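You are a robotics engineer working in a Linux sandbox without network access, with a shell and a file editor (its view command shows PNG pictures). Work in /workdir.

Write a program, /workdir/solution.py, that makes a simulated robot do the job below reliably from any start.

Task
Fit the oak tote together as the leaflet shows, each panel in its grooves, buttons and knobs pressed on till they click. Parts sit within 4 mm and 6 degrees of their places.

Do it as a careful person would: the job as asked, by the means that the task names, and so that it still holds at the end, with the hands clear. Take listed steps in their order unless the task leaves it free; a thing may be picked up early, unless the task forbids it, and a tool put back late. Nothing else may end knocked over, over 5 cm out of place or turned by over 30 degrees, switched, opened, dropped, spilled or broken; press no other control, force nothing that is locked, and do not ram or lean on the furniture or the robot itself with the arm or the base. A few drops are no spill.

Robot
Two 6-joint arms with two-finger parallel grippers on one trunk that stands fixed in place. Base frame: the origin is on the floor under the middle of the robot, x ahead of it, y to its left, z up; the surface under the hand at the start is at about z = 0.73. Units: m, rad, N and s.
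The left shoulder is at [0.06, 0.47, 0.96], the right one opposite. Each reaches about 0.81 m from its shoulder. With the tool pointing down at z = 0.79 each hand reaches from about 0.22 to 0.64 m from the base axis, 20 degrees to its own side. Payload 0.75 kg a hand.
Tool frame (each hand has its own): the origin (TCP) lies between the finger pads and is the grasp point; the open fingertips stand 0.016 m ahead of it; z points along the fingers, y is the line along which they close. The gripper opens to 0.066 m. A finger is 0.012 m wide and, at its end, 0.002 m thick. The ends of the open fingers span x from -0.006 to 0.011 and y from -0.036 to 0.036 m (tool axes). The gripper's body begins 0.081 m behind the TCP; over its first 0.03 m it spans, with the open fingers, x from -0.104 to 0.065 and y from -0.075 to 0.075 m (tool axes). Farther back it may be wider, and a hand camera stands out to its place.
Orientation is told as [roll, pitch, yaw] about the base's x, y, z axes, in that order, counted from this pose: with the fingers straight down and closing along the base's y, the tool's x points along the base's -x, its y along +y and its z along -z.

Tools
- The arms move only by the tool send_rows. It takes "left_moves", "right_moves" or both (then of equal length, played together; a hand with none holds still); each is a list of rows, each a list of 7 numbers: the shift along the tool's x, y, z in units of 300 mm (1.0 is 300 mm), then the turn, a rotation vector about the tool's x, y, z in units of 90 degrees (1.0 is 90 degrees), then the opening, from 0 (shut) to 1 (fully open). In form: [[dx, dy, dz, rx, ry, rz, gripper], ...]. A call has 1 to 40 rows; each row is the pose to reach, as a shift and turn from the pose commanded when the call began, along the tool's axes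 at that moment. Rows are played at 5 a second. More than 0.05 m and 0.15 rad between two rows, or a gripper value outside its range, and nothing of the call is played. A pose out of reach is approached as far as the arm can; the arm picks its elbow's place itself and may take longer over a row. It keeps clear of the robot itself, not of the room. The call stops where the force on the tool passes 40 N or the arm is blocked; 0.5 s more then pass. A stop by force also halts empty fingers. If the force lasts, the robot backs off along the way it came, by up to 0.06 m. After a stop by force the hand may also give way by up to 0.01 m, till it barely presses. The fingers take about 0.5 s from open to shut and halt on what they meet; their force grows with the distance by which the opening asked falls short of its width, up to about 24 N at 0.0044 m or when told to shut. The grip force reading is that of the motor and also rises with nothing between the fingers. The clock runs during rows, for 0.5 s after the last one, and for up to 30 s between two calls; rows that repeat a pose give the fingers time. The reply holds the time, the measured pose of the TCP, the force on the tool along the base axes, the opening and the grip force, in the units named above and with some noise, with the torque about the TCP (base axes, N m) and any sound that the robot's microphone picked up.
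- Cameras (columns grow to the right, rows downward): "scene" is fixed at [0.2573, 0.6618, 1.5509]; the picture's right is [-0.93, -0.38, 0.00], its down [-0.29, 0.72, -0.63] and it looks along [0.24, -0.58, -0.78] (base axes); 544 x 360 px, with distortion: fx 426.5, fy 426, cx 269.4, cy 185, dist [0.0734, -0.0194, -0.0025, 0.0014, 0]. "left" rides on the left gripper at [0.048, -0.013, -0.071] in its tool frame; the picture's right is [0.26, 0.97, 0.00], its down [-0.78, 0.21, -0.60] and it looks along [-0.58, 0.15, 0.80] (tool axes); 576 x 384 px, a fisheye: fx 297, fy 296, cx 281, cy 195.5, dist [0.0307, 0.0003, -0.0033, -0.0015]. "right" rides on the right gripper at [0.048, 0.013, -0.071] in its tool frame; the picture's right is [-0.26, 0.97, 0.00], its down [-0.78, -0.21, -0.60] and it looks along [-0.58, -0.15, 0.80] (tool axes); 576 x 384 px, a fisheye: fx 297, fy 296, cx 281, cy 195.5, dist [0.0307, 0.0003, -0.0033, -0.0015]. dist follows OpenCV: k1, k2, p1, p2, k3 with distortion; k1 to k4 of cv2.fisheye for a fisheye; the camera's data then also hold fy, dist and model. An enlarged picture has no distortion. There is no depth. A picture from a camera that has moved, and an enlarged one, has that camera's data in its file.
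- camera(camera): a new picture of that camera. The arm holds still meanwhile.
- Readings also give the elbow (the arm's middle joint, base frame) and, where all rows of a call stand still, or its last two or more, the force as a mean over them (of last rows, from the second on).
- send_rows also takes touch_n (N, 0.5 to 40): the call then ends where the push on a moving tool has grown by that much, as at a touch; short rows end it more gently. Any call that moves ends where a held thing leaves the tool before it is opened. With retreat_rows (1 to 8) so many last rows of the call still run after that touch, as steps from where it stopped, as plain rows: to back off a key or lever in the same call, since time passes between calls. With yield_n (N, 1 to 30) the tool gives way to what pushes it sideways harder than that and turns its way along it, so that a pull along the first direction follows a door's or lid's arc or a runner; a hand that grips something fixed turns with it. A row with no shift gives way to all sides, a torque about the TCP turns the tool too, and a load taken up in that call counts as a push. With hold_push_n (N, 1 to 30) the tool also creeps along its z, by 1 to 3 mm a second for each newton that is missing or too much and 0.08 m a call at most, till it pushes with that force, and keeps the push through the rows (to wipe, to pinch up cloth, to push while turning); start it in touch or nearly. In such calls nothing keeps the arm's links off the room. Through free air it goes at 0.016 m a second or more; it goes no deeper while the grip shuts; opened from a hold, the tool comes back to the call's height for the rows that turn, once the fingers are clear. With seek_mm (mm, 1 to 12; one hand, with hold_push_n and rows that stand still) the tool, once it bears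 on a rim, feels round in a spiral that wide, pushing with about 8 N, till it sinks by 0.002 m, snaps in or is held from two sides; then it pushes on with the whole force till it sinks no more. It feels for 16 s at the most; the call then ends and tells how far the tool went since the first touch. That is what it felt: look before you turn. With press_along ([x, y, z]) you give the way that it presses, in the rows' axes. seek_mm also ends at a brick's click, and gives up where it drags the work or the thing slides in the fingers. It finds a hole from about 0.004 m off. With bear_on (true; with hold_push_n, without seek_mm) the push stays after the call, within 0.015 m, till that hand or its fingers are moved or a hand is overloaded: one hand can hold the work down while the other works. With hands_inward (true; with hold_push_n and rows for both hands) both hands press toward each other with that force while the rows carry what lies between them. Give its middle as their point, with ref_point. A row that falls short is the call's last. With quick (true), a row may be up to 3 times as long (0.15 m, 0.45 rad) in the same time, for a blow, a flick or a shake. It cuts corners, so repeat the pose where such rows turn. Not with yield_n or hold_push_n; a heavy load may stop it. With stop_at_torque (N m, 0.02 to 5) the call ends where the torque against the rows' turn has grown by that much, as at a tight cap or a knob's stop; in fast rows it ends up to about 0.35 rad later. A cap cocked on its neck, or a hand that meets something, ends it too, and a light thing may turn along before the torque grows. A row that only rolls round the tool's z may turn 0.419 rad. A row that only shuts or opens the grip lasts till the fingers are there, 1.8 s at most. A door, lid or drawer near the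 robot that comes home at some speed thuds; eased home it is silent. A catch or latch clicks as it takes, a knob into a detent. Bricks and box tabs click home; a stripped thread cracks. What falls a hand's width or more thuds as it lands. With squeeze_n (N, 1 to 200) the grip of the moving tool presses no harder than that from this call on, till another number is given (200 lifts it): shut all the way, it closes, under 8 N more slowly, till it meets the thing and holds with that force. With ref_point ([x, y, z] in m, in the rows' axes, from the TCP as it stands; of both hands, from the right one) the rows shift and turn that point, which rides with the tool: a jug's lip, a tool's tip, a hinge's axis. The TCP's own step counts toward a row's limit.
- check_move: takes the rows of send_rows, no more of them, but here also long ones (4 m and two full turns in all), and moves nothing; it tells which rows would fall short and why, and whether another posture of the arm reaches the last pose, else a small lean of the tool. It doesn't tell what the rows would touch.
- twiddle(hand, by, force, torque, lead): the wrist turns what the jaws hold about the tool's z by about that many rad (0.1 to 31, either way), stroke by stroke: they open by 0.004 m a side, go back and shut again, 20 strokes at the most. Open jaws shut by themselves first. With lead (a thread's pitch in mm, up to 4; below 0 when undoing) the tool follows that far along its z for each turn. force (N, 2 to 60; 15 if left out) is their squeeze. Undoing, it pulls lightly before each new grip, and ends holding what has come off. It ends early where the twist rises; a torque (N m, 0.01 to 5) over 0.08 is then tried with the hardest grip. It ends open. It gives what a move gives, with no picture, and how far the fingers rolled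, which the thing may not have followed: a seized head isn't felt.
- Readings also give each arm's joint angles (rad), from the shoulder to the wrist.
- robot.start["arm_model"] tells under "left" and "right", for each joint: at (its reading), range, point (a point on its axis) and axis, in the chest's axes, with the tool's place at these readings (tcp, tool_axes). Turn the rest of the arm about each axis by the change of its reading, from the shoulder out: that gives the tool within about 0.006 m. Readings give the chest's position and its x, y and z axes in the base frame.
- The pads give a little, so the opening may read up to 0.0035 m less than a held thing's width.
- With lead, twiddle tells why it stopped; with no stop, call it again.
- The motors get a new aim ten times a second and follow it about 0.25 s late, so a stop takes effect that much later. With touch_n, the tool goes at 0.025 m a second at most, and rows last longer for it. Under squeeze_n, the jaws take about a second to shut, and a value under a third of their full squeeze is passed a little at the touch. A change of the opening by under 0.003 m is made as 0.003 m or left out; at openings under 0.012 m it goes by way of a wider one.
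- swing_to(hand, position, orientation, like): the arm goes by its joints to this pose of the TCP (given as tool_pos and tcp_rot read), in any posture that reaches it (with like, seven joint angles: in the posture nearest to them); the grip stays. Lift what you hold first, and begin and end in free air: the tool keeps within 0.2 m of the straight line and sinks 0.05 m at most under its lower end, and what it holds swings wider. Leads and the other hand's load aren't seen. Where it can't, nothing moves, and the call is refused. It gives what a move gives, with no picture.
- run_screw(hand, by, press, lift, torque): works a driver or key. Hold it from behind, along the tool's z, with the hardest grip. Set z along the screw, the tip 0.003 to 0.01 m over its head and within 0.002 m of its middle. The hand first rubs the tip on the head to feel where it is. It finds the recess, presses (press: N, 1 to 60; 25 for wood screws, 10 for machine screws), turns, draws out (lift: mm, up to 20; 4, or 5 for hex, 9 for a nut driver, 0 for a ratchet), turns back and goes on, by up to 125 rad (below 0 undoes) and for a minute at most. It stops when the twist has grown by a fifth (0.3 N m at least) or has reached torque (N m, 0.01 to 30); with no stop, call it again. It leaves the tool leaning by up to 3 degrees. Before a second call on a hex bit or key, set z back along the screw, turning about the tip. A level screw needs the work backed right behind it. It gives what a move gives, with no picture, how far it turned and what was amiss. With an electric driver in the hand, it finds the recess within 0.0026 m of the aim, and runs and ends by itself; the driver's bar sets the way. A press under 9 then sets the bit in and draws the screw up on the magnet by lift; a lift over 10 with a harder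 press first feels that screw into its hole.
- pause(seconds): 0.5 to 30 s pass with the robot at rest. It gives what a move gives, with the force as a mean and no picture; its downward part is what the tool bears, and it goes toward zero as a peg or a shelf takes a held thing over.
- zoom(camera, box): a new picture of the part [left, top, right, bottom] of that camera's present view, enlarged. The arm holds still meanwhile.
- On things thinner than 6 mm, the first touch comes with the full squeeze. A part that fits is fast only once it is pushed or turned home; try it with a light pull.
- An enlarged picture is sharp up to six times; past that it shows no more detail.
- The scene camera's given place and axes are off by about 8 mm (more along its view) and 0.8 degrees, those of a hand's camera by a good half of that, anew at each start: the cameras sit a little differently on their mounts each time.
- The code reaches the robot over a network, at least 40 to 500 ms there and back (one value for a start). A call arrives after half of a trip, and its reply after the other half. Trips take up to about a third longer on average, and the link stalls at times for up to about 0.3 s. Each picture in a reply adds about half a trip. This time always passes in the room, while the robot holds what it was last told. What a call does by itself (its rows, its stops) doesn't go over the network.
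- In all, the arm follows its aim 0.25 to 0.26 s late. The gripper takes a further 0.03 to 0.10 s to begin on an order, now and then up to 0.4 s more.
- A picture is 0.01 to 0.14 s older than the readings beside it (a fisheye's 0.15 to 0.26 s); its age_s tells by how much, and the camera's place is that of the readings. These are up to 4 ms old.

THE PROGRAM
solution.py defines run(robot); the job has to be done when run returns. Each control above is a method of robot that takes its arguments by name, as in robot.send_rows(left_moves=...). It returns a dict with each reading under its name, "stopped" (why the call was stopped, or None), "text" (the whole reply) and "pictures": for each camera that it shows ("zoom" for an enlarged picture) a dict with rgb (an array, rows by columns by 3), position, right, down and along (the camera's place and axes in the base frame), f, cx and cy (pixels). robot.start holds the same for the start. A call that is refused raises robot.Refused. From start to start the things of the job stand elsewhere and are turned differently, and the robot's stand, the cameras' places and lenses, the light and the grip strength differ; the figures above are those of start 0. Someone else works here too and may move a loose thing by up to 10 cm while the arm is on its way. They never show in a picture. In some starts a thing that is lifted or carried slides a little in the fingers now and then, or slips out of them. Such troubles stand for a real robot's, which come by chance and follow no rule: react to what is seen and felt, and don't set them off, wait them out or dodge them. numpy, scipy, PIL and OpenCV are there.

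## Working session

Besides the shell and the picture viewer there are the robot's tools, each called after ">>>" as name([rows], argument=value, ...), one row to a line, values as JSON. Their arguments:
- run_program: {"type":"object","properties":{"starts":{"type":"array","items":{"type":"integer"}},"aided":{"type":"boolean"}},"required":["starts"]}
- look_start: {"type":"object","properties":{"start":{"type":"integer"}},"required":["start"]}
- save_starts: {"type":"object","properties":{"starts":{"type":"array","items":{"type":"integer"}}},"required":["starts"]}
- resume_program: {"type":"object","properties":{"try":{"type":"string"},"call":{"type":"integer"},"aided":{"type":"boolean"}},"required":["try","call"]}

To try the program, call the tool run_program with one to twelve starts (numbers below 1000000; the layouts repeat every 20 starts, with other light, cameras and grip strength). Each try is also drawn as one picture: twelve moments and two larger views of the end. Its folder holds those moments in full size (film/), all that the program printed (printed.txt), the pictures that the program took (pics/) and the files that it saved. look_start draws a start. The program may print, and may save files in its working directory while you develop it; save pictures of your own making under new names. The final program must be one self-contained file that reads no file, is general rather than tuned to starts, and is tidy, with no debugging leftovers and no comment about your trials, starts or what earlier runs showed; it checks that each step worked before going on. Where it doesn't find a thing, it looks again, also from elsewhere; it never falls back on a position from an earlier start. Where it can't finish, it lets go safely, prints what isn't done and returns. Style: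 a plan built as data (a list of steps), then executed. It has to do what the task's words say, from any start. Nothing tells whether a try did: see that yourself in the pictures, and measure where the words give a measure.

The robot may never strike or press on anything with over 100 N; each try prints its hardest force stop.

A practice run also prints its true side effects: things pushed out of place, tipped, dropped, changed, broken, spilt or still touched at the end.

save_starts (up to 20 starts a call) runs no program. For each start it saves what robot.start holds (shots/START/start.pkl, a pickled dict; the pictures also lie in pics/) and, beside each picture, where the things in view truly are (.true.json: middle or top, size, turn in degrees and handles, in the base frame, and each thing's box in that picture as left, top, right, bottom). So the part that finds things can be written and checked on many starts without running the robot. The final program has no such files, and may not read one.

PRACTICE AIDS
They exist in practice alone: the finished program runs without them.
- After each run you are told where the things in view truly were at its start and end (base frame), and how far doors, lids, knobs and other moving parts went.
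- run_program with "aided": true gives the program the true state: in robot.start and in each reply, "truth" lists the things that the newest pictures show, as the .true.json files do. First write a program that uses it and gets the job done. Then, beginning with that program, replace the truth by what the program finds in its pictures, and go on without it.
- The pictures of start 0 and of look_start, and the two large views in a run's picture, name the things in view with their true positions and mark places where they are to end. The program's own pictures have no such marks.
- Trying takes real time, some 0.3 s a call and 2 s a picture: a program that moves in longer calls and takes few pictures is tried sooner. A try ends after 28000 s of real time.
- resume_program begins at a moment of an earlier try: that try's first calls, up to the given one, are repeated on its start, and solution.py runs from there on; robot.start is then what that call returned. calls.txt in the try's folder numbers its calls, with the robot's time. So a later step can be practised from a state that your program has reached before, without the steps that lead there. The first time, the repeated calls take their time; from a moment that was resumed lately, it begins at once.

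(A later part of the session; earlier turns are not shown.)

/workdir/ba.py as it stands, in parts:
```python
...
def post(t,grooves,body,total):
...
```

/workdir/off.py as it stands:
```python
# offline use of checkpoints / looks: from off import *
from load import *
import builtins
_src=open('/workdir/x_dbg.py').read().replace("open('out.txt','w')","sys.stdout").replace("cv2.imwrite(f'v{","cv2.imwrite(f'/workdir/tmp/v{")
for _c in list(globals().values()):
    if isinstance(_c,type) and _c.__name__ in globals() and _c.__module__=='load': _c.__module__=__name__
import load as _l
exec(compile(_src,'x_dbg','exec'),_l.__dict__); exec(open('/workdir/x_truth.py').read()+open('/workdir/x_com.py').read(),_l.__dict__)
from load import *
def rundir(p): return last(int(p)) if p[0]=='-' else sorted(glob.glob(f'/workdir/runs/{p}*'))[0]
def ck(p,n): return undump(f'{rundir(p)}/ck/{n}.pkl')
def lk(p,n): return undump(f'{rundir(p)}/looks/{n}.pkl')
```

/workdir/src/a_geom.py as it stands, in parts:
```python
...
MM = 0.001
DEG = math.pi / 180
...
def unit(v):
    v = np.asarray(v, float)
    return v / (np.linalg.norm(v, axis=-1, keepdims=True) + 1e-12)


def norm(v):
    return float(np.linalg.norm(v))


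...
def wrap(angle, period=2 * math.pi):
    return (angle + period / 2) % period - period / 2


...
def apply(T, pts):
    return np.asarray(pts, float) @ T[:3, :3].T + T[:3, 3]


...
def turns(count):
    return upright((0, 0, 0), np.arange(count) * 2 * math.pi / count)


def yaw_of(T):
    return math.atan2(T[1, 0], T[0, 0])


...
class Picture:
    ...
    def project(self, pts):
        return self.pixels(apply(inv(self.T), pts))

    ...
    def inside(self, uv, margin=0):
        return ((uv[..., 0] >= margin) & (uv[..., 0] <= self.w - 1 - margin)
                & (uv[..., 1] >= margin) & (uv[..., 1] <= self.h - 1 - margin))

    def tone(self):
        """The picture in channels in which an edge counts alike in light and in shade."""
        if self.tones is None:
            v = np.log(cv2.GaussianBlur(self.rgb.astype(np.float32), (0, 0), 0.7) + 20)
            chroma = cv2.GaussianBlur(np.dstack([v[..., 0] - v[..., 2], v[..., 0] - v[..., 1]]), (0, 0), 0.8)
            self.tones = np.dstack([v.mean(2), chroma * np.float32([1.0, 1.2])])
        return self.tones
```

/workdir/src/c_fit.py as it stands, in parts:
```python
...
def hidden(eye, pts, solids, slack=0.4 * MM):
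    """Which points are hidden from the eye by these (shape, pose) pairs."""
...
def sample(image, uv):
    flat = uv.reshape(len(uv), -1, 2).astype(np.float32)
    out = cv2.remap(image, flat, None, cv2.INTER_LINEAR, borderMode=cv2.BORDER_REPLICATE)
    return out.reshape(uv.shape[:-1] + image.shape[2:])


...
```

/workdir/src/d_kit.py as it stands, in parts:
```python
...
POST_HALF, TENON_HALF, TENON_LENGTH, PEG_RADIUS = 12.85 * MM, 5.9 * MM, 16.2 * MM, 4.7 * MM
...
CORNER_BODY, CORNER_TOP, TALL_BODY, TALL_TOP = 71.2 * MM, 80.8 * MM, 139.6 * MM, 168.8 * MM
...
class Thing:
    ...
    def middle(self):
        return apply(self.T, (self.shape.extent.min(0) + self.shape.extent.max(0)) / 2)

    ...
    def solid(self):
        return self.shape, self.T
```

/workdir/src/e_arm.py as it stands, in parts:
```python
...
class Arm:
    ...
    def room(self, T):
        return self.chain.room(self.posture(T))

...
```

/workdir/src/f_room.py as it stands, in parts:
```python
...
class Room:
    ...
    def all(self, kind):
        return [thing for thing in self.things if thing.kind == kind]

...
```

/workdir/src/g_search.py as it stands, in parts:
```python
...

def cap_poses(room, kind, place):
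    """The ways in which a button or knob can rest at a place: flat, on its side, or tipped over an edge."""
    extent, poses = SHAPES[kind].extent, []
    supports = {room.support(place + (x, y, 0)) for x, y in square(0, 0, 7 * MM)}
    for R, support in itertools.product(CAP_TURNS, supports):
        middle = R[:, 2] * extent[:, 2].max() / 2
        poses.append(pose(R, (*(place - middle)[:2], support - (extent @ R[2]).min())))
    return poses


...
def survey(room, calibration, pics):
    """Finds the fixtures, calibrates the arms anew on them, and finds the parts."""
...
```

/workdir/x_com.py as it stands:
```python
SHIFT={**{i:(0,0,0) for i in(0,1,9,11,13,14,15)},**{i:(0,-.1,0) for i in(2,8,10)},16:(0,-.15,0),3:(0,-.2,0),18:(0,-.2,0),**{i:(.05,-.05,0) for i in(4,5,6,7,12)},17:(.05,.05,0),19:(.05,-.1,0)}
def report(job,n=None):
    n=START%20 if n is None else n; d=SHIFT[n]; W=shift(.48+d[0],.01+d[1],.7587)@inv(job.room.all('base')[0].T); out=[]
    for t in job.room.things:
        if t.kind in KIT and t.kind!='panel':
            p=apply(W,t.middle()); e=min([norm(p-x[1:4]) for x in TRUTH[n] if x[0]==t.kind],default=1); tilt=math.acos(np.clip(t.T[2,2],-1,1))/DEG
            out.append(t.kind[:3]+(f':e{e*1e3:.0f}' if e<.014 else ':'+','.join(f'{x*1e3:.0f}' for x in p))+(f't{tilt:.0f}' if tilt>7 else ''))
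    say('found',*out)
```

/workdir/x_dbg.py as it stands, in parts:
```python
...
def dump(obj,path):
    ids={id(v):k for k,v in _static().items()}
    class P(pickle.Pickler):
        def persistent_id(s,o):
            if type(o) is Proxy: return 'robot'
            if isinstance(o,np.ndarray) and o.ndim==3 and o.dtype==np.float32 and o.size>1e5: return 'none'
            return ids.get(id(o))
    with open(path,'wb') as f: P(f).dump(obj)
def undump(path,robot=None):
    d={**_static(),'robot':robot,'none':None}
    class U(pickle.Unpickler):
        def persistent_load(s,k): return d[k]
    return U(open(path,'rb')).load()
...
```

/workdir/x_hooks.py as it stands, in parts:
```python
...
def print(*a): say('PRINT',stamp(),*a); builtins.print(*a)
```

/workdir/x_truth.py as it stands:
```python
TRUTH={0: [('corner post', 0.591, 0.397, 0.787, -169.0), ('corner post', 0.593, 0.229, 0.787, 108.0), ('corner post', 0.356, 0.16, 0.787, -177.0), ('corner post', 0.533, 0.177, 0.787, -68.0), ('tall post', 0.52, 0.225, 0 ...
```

View /workdir/start0/pics/000_scene.png

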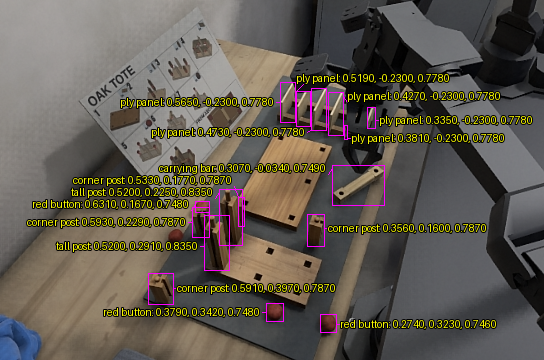

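```bash
cd /workdir; cp -r src bak/src_c7a; cat load.py; cat dev.py | head -40; ls runs | tail -30; ls runs/026_start0 | head -20; ls runs/026_start0/looks | wc -l; ls runs/026_start0/pics | wc -l; df -h . | tail -1
```

```text
from dev import *
for _f in sorted(glob.glob('/workdir/src/*.py')): exec(compile(open(_f).read(),_f,'exec'))
import pickle,glob,os,json,sys
import numpy as np, cv2
np.set_printoptions(precision=4,suppress=True,linewidth=160)
def sheet(ims,cols,path='tmp/a.png',scale=1.0,rgb=True):
    h=max(i.shape[0] for i in ims); w=max(i.shape[1] for i in ims)
    out=np.zeros((h*((len(ims)+cols-1)//cols),w*cols,3),np.uint8)
    for k,i in enumerate(ims):
        if i.ndim==2: i=np.dstack([i]*3)
        out[k//cols*h:k//cols*h+i.shape[0],k%cols*w:k%cols*w+i.shape[1]]=i
    if scale!=1: out=cv2.resize(out,None,fx=scale,fy=scale,interpolation=cv2.INTER_AREA if scale<1 else cv2.INTER_CUBIC)
    cv2.imwrite(path,out[...,::-1] if rgb else out)
def last(n=-1): return sorted(glob.glob('runs/*'))[n]
def draw(pic,items,solids=(),scale=1,col=(0,255,0),im=None,g=None):
    if im is None: im=cv2.resize(pic.rgb,None,fx=scale,fy=scale,interpolation=cv2.INTER_CUBIC)
    if items:
        P,uv,n,ids=g['edge_points'](pic,items,list(solids),100000)
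        for u in np.round((uv+.5)*scale-.5).astype(int):
            if 0<=u[1]<im.shape[0] and 0<=u[0]<im.shape[1]: im[u[1],u[0]]=col
    return im
017_start0
018_start0
019_start0
020_start0
021_start0
022_start0
023_start16
023_start3
024_start1
024_start10
024_start11
024_start12
024_start14
024_start16
024_start19
024_start2
024_start3
024_start7
025_start0
025_start13
025_start15
025_start17
025_start18
025_start4
025_start5
025_start6
025_start8
025_start9
026_start0
026_start19
calls.txt
ck
film
film.png
looks
out.txt
pics
printed.txt
solution.py
v001.jpg
v002.jpg
v003.jpg
v004.jpg
v005.jpg
v006.jpg
v007.jpg
v008.jpg
v009.jpg
v010.jpg
v011.jpg
32
944
/dev/vda        252G  4.0G   78G   5% /
```

```bash
cd /workdir; export OMP_NUM_THREADS=1 OPENBLAS_NUM_THREADS=1; cat > t_gr.py <<'E'
from off import *
def face_profiles(pic, T, solids, body=CORNER_BODY):
    eye=pic.T[:3,3]; out={}
    u=np.arange(-10.5,10.6,0.5)*MM; z=np.linspace(6*MM,body-6*MM,20)
    screens=solids+[(s,pic.T@X) for s,X in pic.screens]
    for k in range(4):
        F=T@turns(4)[k]
        P=apply(F,np.stack(np.broadcast_arrays(POST_HALF,u[None],z[:,None]),-1))
        ray=unit(eye-P.mean((0,1))); n=F[:3,0]; 
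        facing=ray@n/np.hypot(ray@n,ray@F[:3,1]); 
        if facing<0.3 or ray@n<0.15: continue
        uv=pic.project(P); ok=pic.inside(uv,3)&((P-eye)@pic.T[:3,2]>0.02)
        ok&=~hidden(eye,P.reshape(-1,3),screens,-1.5*MM).reshape(ok.shape)
        rows=ok.all(1)
        if rows.sum()<4: continue
        prof=np.median(sample(pic.tone()[...,0],uv[rows])-sample(pic.tone()[...,0],uv[rows]).mean(1,keepdims=True),0)
        px=np.linalg.norm(uv[rows][:,-1]-uv[rows][:,0],axis=1).mean()/21
        out[k]=(prof,facing,rows.sum(),px)
    return u,out
if __name__=='__main__':
  rows=[]
  for n in (1,2,3,7,10,11,12,14,16,19):
    _,base,pics=undump(glob.glob(f'runs/024_start{n}/survey.pkl')[0]); job,_=undump(f'tmp/found{n}.pkl')
    for t in job.room.all('corner post'):
        tr=min((x for x in TRUTH[n] if x[0]=='corner post'),key=lambda x:norm(t.middle()-x[1:4]))
        standing=t.T[2,2]>.95
        k0=round(wrap(tr[4]*DEG-yaw_of(t.T))/(math.pi/2))%4 if standing else 0
        for pic in pics:
            u,f=face_profiles(pic,t.T@turns(4)[k0],[o.solid() for o in job.room.things if o is not t])
            for k,v in f.items(): rows.append((n,standing,k<2,*v))
        print(n,standing,k0,round(wrap(tr[4]*DEG-yaw_of(t.T))/DEG),end=' | ')
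  pickle.dump(rows,open('tmp/prof.pkl','wb'))
  im=np.full((600,1200,3),255,np.uint8)
  for n,st,g,prof,facing,nr,px in rows:
    if not st: continue
    col=0 if facing>.9 else 1 if facing>.7 else 2 if facing>.5 else 3
    pts=np.column_stack([col*300+150+u/MM*13,(150 if g else 450)-prof*150]).astype(np.int32)
    cv2.polylines(im,[pts],False,tuple(map(int,np.random.randint(0,200,3))),1)
  cv2.imwrite('tmp/a.png',im); print(len(rows),np.percentile([r[-1] for r in rows],[5,50,95]))
E
python t_gr.py
```

```text
1 True 0 0 | 1 True 0 1 | 1 True 0 1 | 1 False 0 19 | 2 True 0 0 | 2 True 0 1 | 2 True 0 1 | 2 False 0 3 | 3 True 0 0 | 3 True 0 0 | 3 True 0 1 | 3 False 0 1 | 7 True 0 0 | 7 True 0 1 | 7 True 0 0 | 7 False 0 -17 | 10 True 0 0 | 10 True 0 1 | 10 True 0 1 | 10 False 0 0 | 11 True 0 0 | 11 True 0 0 | 11 True 0 0 | 11 True 0 0 | 12 True 0 0 | 12 True 0 -1 | 12 False 0 11 | 12 False 0 1 | 14 True 0 0 | 14 True 0 0 | 14 True 0 0 | 14 False 0 -1 | 16 True 0 0 | 16 True 0 0 | 16 False 0 0 | 16 False 0 -101 | 19 True 0 1 | 19 True 0 1 | 19 True 0 1 | 19 True 0 0 | 503 [0.5 1.  2.1]
```

View /workdir/tmp/a.png

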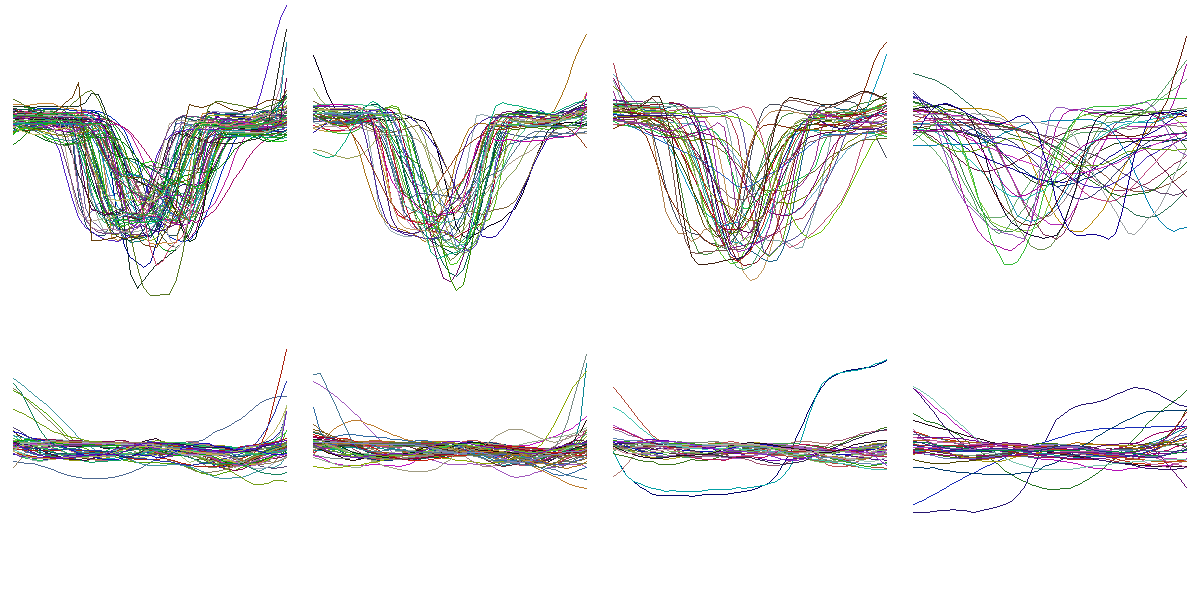

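```bash
cd /workdir; export OMP_NUM_THREADS=1 OPENBLAS_NUM_THREADS=1; python - <<'E'
import re
p='src/g_search.py'; s=open(p).read()
s=s.replace('''def cap_poses(room, kind, place):''','''def groove_signs(pic, post, solids):
    """For each side of a post: 1 if the picture shows a groove's dark stripe on it, -1 if it shows none, else 0."""
    eye, signs, solids = pic.T[:3, 3], np.zeros(4), solids + [(shape, pic.T @ T) for shape, T in pic.screens]
    across, up = np.meshgrid(np.linspace(-9, 9, 19) * MM, np.linspace(6, 65, 20) * MM)
    for k, side in enumerate(post.T @ turns(4)):
        points = apply(side, np.dstack([np.full(up.shape, POST_HALF), across, up]))
        ray, uv = unit(eye - points.mean((0, 1))) @ side[:3, :3], pic.project(points)
        if ray[0] > max(0.15, 0.55 * abs(ray[1])):
            rows = (pic.inside(uv, 3) & ~hidden(eye, points.reshape(-1, 3), solids, -1.5 * MM).reshape(up.shape)).all(1)
            if rows.sum() > 3:
                light = sample(pic.tone()[..., 0], uv[rows])
                dip = np.median(np.minimum(light[:, :6].max(1), light[:, -6:].max(1)) - light[:, 4:-4].min(1))
                signs[k] = int(dip > 0.3) - int(dip < 0.15)
    return signs


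def cap_poses(room, kind, place):''')
open(p,'w').write(s)
E
cat > t_gr.py <<'E'
from off import *
for n in (1,2,3,7,10,11,12,14,16,19):
    _,base,pics=undump(glob.glob(f'runs/024_start{n}/survey.pkl')[0]); job,_=undump(f'tmp/found{n}.pkl'); o=[]
    for t in job.room.all('corner post')+job.room.all('tall post')[:1]:
        S=np.array([groove_signs(pic,t,[o.solid() for o in job.room.things if o is not t]) for pic in pics])
        o.append(('L' if t.T[2,2]<.95 else '')+' '.join(f'{a}/{b}' for a,b in zip((S>0).sum(0),(S<0).sum(0))))
    print(n,*o,sep=' | ')
for r in ('026_start0','026_start19'):
  for f in sorted(glob.glob(f'runs/{r}/looks/*.pkl'),key=lambda f:int(os.path.basename(f)[:-4])):
    s=undump(f)
    if 'post' in s.step.kind:
        print(os.path.basename(f),s.step.name,*[groove_signs(p,s.thing,s.room.solids(p.arm,[s.thing])).astype(int) for p in s.pics])
E
python t_gr.py
```

```text
1 | 0/0 0/0 0/4 0/6 | 8/0 0/0 0/1 0/2 | 2/0 1/0 0/1 0/1 | L0/0 2/0 0/6 0/0 | 2/0 0/6 2/0 0/0
2 | 2/0 6/0 0/2 0/2 | 1/0 2/0 0/2 0/4 | 1/0 2/0 0/1 0/1 | L0/0 1/0 0/6 0/0 | 3/0 0/8 3/0 0/0
3 | 1/0 9/0 0/8 0/1 | 0/0 0/0 0/2 0/5 | 0/0 2/0 0/11 0/4 | L0/0 10/0 0/0 0/0 | 2/0 0/8 6/0 0/0
7 | 7/0 0/0 0/3 0/2 | 4/0 0/0 0/1 0/3 | 2/0 3/0 0/3 0/0 | L0/0 0/0 0/9 0/4 | 1/0 0/10 4/0 0/0
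10 | 4/0 13/0 0/3 0/0 | 0/0 1/0 0/1 0/2 | 3/0 1/0 0/3 0/2 | L0/1 0/0 0/2 0/8 | 3/0 0/9 4/0 0/0
11 | 4/0 4/0 0/4 0/2 | 10/0 0/0 0/1 0/10 | 0/0 3/0 0/3 0/5 | 4/0 1/0 0/1 0/1 | 2/0 0/6 2/0 0/0
12 | 0/0 3/0 0/13 0/4 | 2/0 7/0 0/0 0/0 | L5/0 0/0 0/0 0/1 | L0/0 0/0 0/0 0/4 | 2/0 0/5 2/0 0/0
14 | 4/0 3/0 0/1 0/7 | 2/0 1/0 0/3 0/0 | 2/0 2/0 0/3 0/0 | L0/0 0/1 0/13 6/0 | 1/0 0/5 2/0 0/0
16 | 2/0 1/0 0/2 0/0 | 1/0 4/0 0/2 0/0 | L0/0 6/0 0/0 0/0 | L8/0 0/0 0/0 15/0 | 4/0 0/5 1/0 0/0
19 | 1/0 3/0 0/2 0/3 | 2/0 0/0 0/1 0/5 | 10/0 0/0 0/0 0/1 | 4/0 4/0 0/1 0/0 | 3/0 0/5 3/0 0/0
3.pkl far tall post [1 0 0 0] [ 0 -1  0  0]
5.pkl far tall post [1 0 0 0] [ 0 -1  0  0]
11.pkl near tall post [1 0 0 0] [ 0 -1  0  0]
13.pkl near tall post [1 0 0 0] [ 0 -1  0  0]
22.pkl far left post [ 0  0  0 -1] [1 0 0 0]
24.pkl far left post [ 0  0  0 -1] [1 0 0 0]
39.pkl far right post [ 0 -1  0  0] [1 0 0 0]
41.pkl far right post [ 0 -1  0  0] [1 0 0 0]
50.pkl near left post [ 0  0 -1  0] [ 0  0  0 -1]
52.pkl near left post [ 0  0 -1  0] [ 0  0  0 -1]
67.pkl near right post [ 0  0 -1  0] [0 1 0 0]
69.pkl near right post [ 0  0 -1  0] [0 1 0 0]
5.pkl far tall post [ 0 -1  0  0] [1 0 0 0]
7.pkl far tall post [ 0 -1  0  0] [1 0 0 0]
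13.pkl near tall post [1 0 0 0] [ 0 -1  0  0]
15.pkl near tall post [1 0 0 0] [ 0 -1  0  0]
24.pkl far left post [1 0 0 0] [0 1 0 0]
26.pkl far left post [1 0 0 0] [0 1 0 0]
37.pkl far right post [0 1 0 0] [1 0 0 0]
39.pkl far right post [0 1 0 0] [1 0 0 0]
48.pkl near left post [ 0  0  0 -1] [1 0 0 0]
50.pkl near left post [ 0  0  0 -1] [1 0 0 0]
65.pkl near right post [ 0  0 -1  0] [0 1 0 0]
67.pkl near right post [ 0  0 -1  0] [0 1 0 0]
69.pkl near right post [ 0  0 -1  0] [0 1 0 0]
71.pkl near right post [ 0  0 -1  0] [0 1 0 0]
73.pkl near right post [ 0  0 -1  0] [0 1 0 0]
75.pkl near right post [ 0  0 -1  0] [0 1 0 0]
```

```bash
cd /workdir; for r in 026_start0 026_start19; do grep -e STEP -e 'look v' -e measure runs/$r/out.txt | sed -e 's/miss.* sc /sc /' -e 's/ tote.*//' -e 's/look v//' -e 's/^\[.*\] measure/M/' | tr -s ' ' | tr '\n' ' ' | sed 's/STEP/\nSTEP/g' | cut -c1-330; done
```

```text
STEP 0 far tall post  [3, 4] sc [75 51 84 69]  [5, 6] sc [70 57 77 66] M [ 0.1 -0.5 0.6 0.2 0.1 0.5] 0.60 v[7, 8]  
STEP 1 near tall post  [11, 12] sc [71 54 64 61]  [13, 14] sc [73 56 61 62] M [-0.1 -0.1 0.5 0.1 0.1 -0. ] 0.58 v[15, 16]  
STEP 2 far left post  [22, 23] sc [63 47 76 44]  [24, 25] sc [77 61 60 43] M [-0.2 0. 0.5 0.2 -0.2 -0.3] 0.57 v[26, 27]  
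STEP 3 far right post  [39, 40] sc [68 34 57 48]  [41, 42] sc [63 29 56 50] M [0.2 0. 0.9 0.1 0.1 0.3] 0.40 v[43, 44]  
STEP 4 near left post  [50, 51] sc [61 62 56 61]  [52, 53] sc [66 63 55 53] M [-0.3 0.2 0.6 0.1 0.1 0.3] 0.55 v[54, 55]  
STEP 5 near right post  [67, 68] sc [53 47 59 56]  [69, 70] sc [55 49 58 53] M [-0.2 -0. 0.9 0.2 -0. 0.1] 0.53 v[71, 72]  
STEP 6 far left panel  [77, 78] sc [62 64 0 52 43 68 59 49]  [79, 80] sc [65 58 0 51 41 63 58 53]  [81, 82] sc [63 58 45 53 52 63 52 60]  [83, 84] sc [58 62 46 52 54 65 49 76] M [-0.1 -0.8 -0. -0.7 -0.3 0.8] 0.48 v[85, 86]  
STEP 7 far right panel  [89, 90] sc [51 52 0 49 64 59 51 73]  [91, 92] sc [48 54 0 48 68 62 50 65]  [93, 94] sc [52 48 30 49 42 59 44 75]  [95, 96] sc [50 60 34 48 41 61 45 72] M [-0.8 0.5 -0.2 0.3 0.5 0.4] 0.62 v[97, 98]  
STEP 8 near left panel  [103, 104] sc [56 63 0 53 51 61 65 44]  [105, 106] sc [52 58 28 51 51 62 65 50]  [107, 108] sc [53 57 40 56 50 58 62 49]  [109, 110] sc [53 58 46 57 50 58 61 55] M [-1. -0.5 -0. -0.2 -0.3 1. ] 0.56 v[111, 112]  
STEP 9 near right panel  [115, 116] sc [56 51 0 46 53 54 64 53]  [117, 118] sc [58 52 45 45 53 55 63 74]  [119, 120] sc [44 54 30 48 74 55 59 73]  [121, 122] sc [44 51 41 51 73 57 56 61] M [-0.2 -0.1 0. -0. -0.6 -0.7] 0.57 v[123, 124]  
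STEP 10 left end panel  [129, 130] sc [57 52 48 44 45 58 54 50]  [131, 132] sc [55 54 38 50 45 58 50 58] M [-0.2 0.6 0. 0.4 0.5 0.6] 0.59 v[133, 134]  
STEP 11 right end panel  [137, 138] sc [51 40 48 45 49 57 63 51]  [139, 140] sc [44 44 40 51 47 53 60 40] M None 0.22 v[141, 142]   say('
STEP',PLAN.index(step),step.name); return old(s,step) 

STEP 0 far tall post  [5, 6] sc [58 70 76 60]  [7, 8] sc [58 65 66 56] M [ 0.4 -0.1 0.8 0.1 0. -1.8] 0.63 v[9, 10]  
STEP 1 near tall post  [13, 14] sc [77 59 66 65]  [15, 16] sc [80 61 61 63] M [-0. -0.1 0.6 0. 0. -0.7] 0.60 v[17, 18]  
STEP 2 far left post  [24, 25] sc [72 56 54 50]  [26, 27] sc [76 54 52 48] M [-0.3 0.3 0.8 -0. -0.1 -0.5] 0.56 v[28, 29]  
STEP 3 far right post  [37, 38] sc [68 53 59 52]  [39, 40] sc [72 55 55 54] M [ 0.1 -0.2 0.9 0.1 0.1 -0.1] 0.54 v[41, 42]  
STEP 4 near left post  [48, 49] sc [60 52 44 52]  [50, 51] sc [53 61 47 55] M [ 0. -0.2 0.6 -0.2 0.1 -0.3] 0.52 v[52, 53]  
STEP 5 near right post  [65, 66] sc [53 52 55 51]  [67, 68] sc [57 64 54 44]  [69, 70] sc [61 64 54 45]  [71, 72] sc [66 68 55 42]  [73, 74] sc [55 67 54 47]  [75, 76] sc [62 65 55 43] M [ 0.1 0.1 0.4 0.1 0.3 -1.9] 0.48 v[77, 78]  
STEP 6 far left panel  !! call 327 stopped in row 8 (right hand): the held thing left the tool; the commanded pose is now the measured one ['stopped in row 8 (right hand): the held thing left the tool; the commanded pose is now the measured one'] PRINT [327 t646 cpu47] far left panel: the right hand was stopped: stopped in row 8
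STEP 7 far right panel  [100, 101] sc [54 60 0 49 55 68 63 62]  [102, 103] sc [56 60 0 52 55 66 63 63]  [104, 105] sc [63 57 40 53 49 64 57 52]  [106, 107] sc [59 64 42 53 46 65 55 68] M [ 0.1 1. -0.2 0.5 0.5 0.7] 0.58 v[108, 109]  
STEP 8 near left panel  [114, 115] sc [56 64 0 61 57 61 60 36]  [116, 117] sc [54 64 0 57 57 59 61 32]  [118, 119] sc [52 59 40 66 55 61 54 16]  [120, 121] sc [49 64 41 57 54 63 48 21] M [-1.5 -0. 0.1 -0.2 0.2 0.8] 0.71 v[122, 123]  
STEP 9 near right panel  [126, 127] sc [54 55 0 42 58 64 8 59]  [128, 129] sc [57 55 8 46 58 59 12 61]  [130, 131] sc [52 70 10 46 49 57 8 52]  [132, 133] sc [50 65 8 48 57 58 3 50] M [ 0.4 1.3 -0. -0. 0.2 0.6] 0.73 v[134, 135]  
STEP 10 left end panel  [138, 139] sc [59 70 48 69 57 70 63 76]  [140, 141] sc [60 67 48 65 55 67 66 70] M [ 1.1 -1.2 -0.1 -0.3 -0. 0.8] 0.70 v[142, 143]  
STEP 11 right end panel  [146, 147] sc [56 66 12 45 50 61 11 55]  [148, 149] sc [55 69 13 44 51 56 6 65] M [ 0.9 0.1 -0. 0.2 0.2 -1.1] 0.63 v[150, 151]  
STEP 12 far left button  [157, 158] sc [49 54 70 48 48 89]  [159, 160] sc [45 45 65 50 52 84] M [ 0.8 -0.6 0.8 -0.2 -0.9 -0.4] 0.68 v[161, 162] clicked 
STEP 13 far right button  [174, 175] sc [50 47 77 45 49 88]  [176, 177] sc [54 51 80 44 38 81] M [ 1.1 0.2 0.5 0.2 -0.4 0.2] 0.71 v[178, 179] clicked 
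STEP 14 near left button  [185, 186] sc [51 55 71 35 55 79]  [187, 188] sc [49 58 70 34 46 78]  [189, 190] sc [51 61 71 35 49 76]  [191, 192] sc [53 55 72 36 55 84] M [ 0. -0.3 0.7 -0.9 0. 0.1] 0.75 v[193, 194] clicked 
STEP 15 near right button  [206, 207] sc [55 13 74 40 10 57]  [208, 209] sc [58 17 72 42 11 72] M None 0.12 v[210, 211]   [217, 218] sc [46 14 76 40 9 52]  [219, 220] sc [50 11 78 39 25 65] M None 0.10 v[221, 222]   [228, 229] sc [50 10 74 38 9 57]  [230, 231] sc [50 11 76 40 15 66] M None 0.10 v[232, 233]   [239, 240] sc [55 12
STEP',PLAN.index(step),step.name); return old(s,step) 
```

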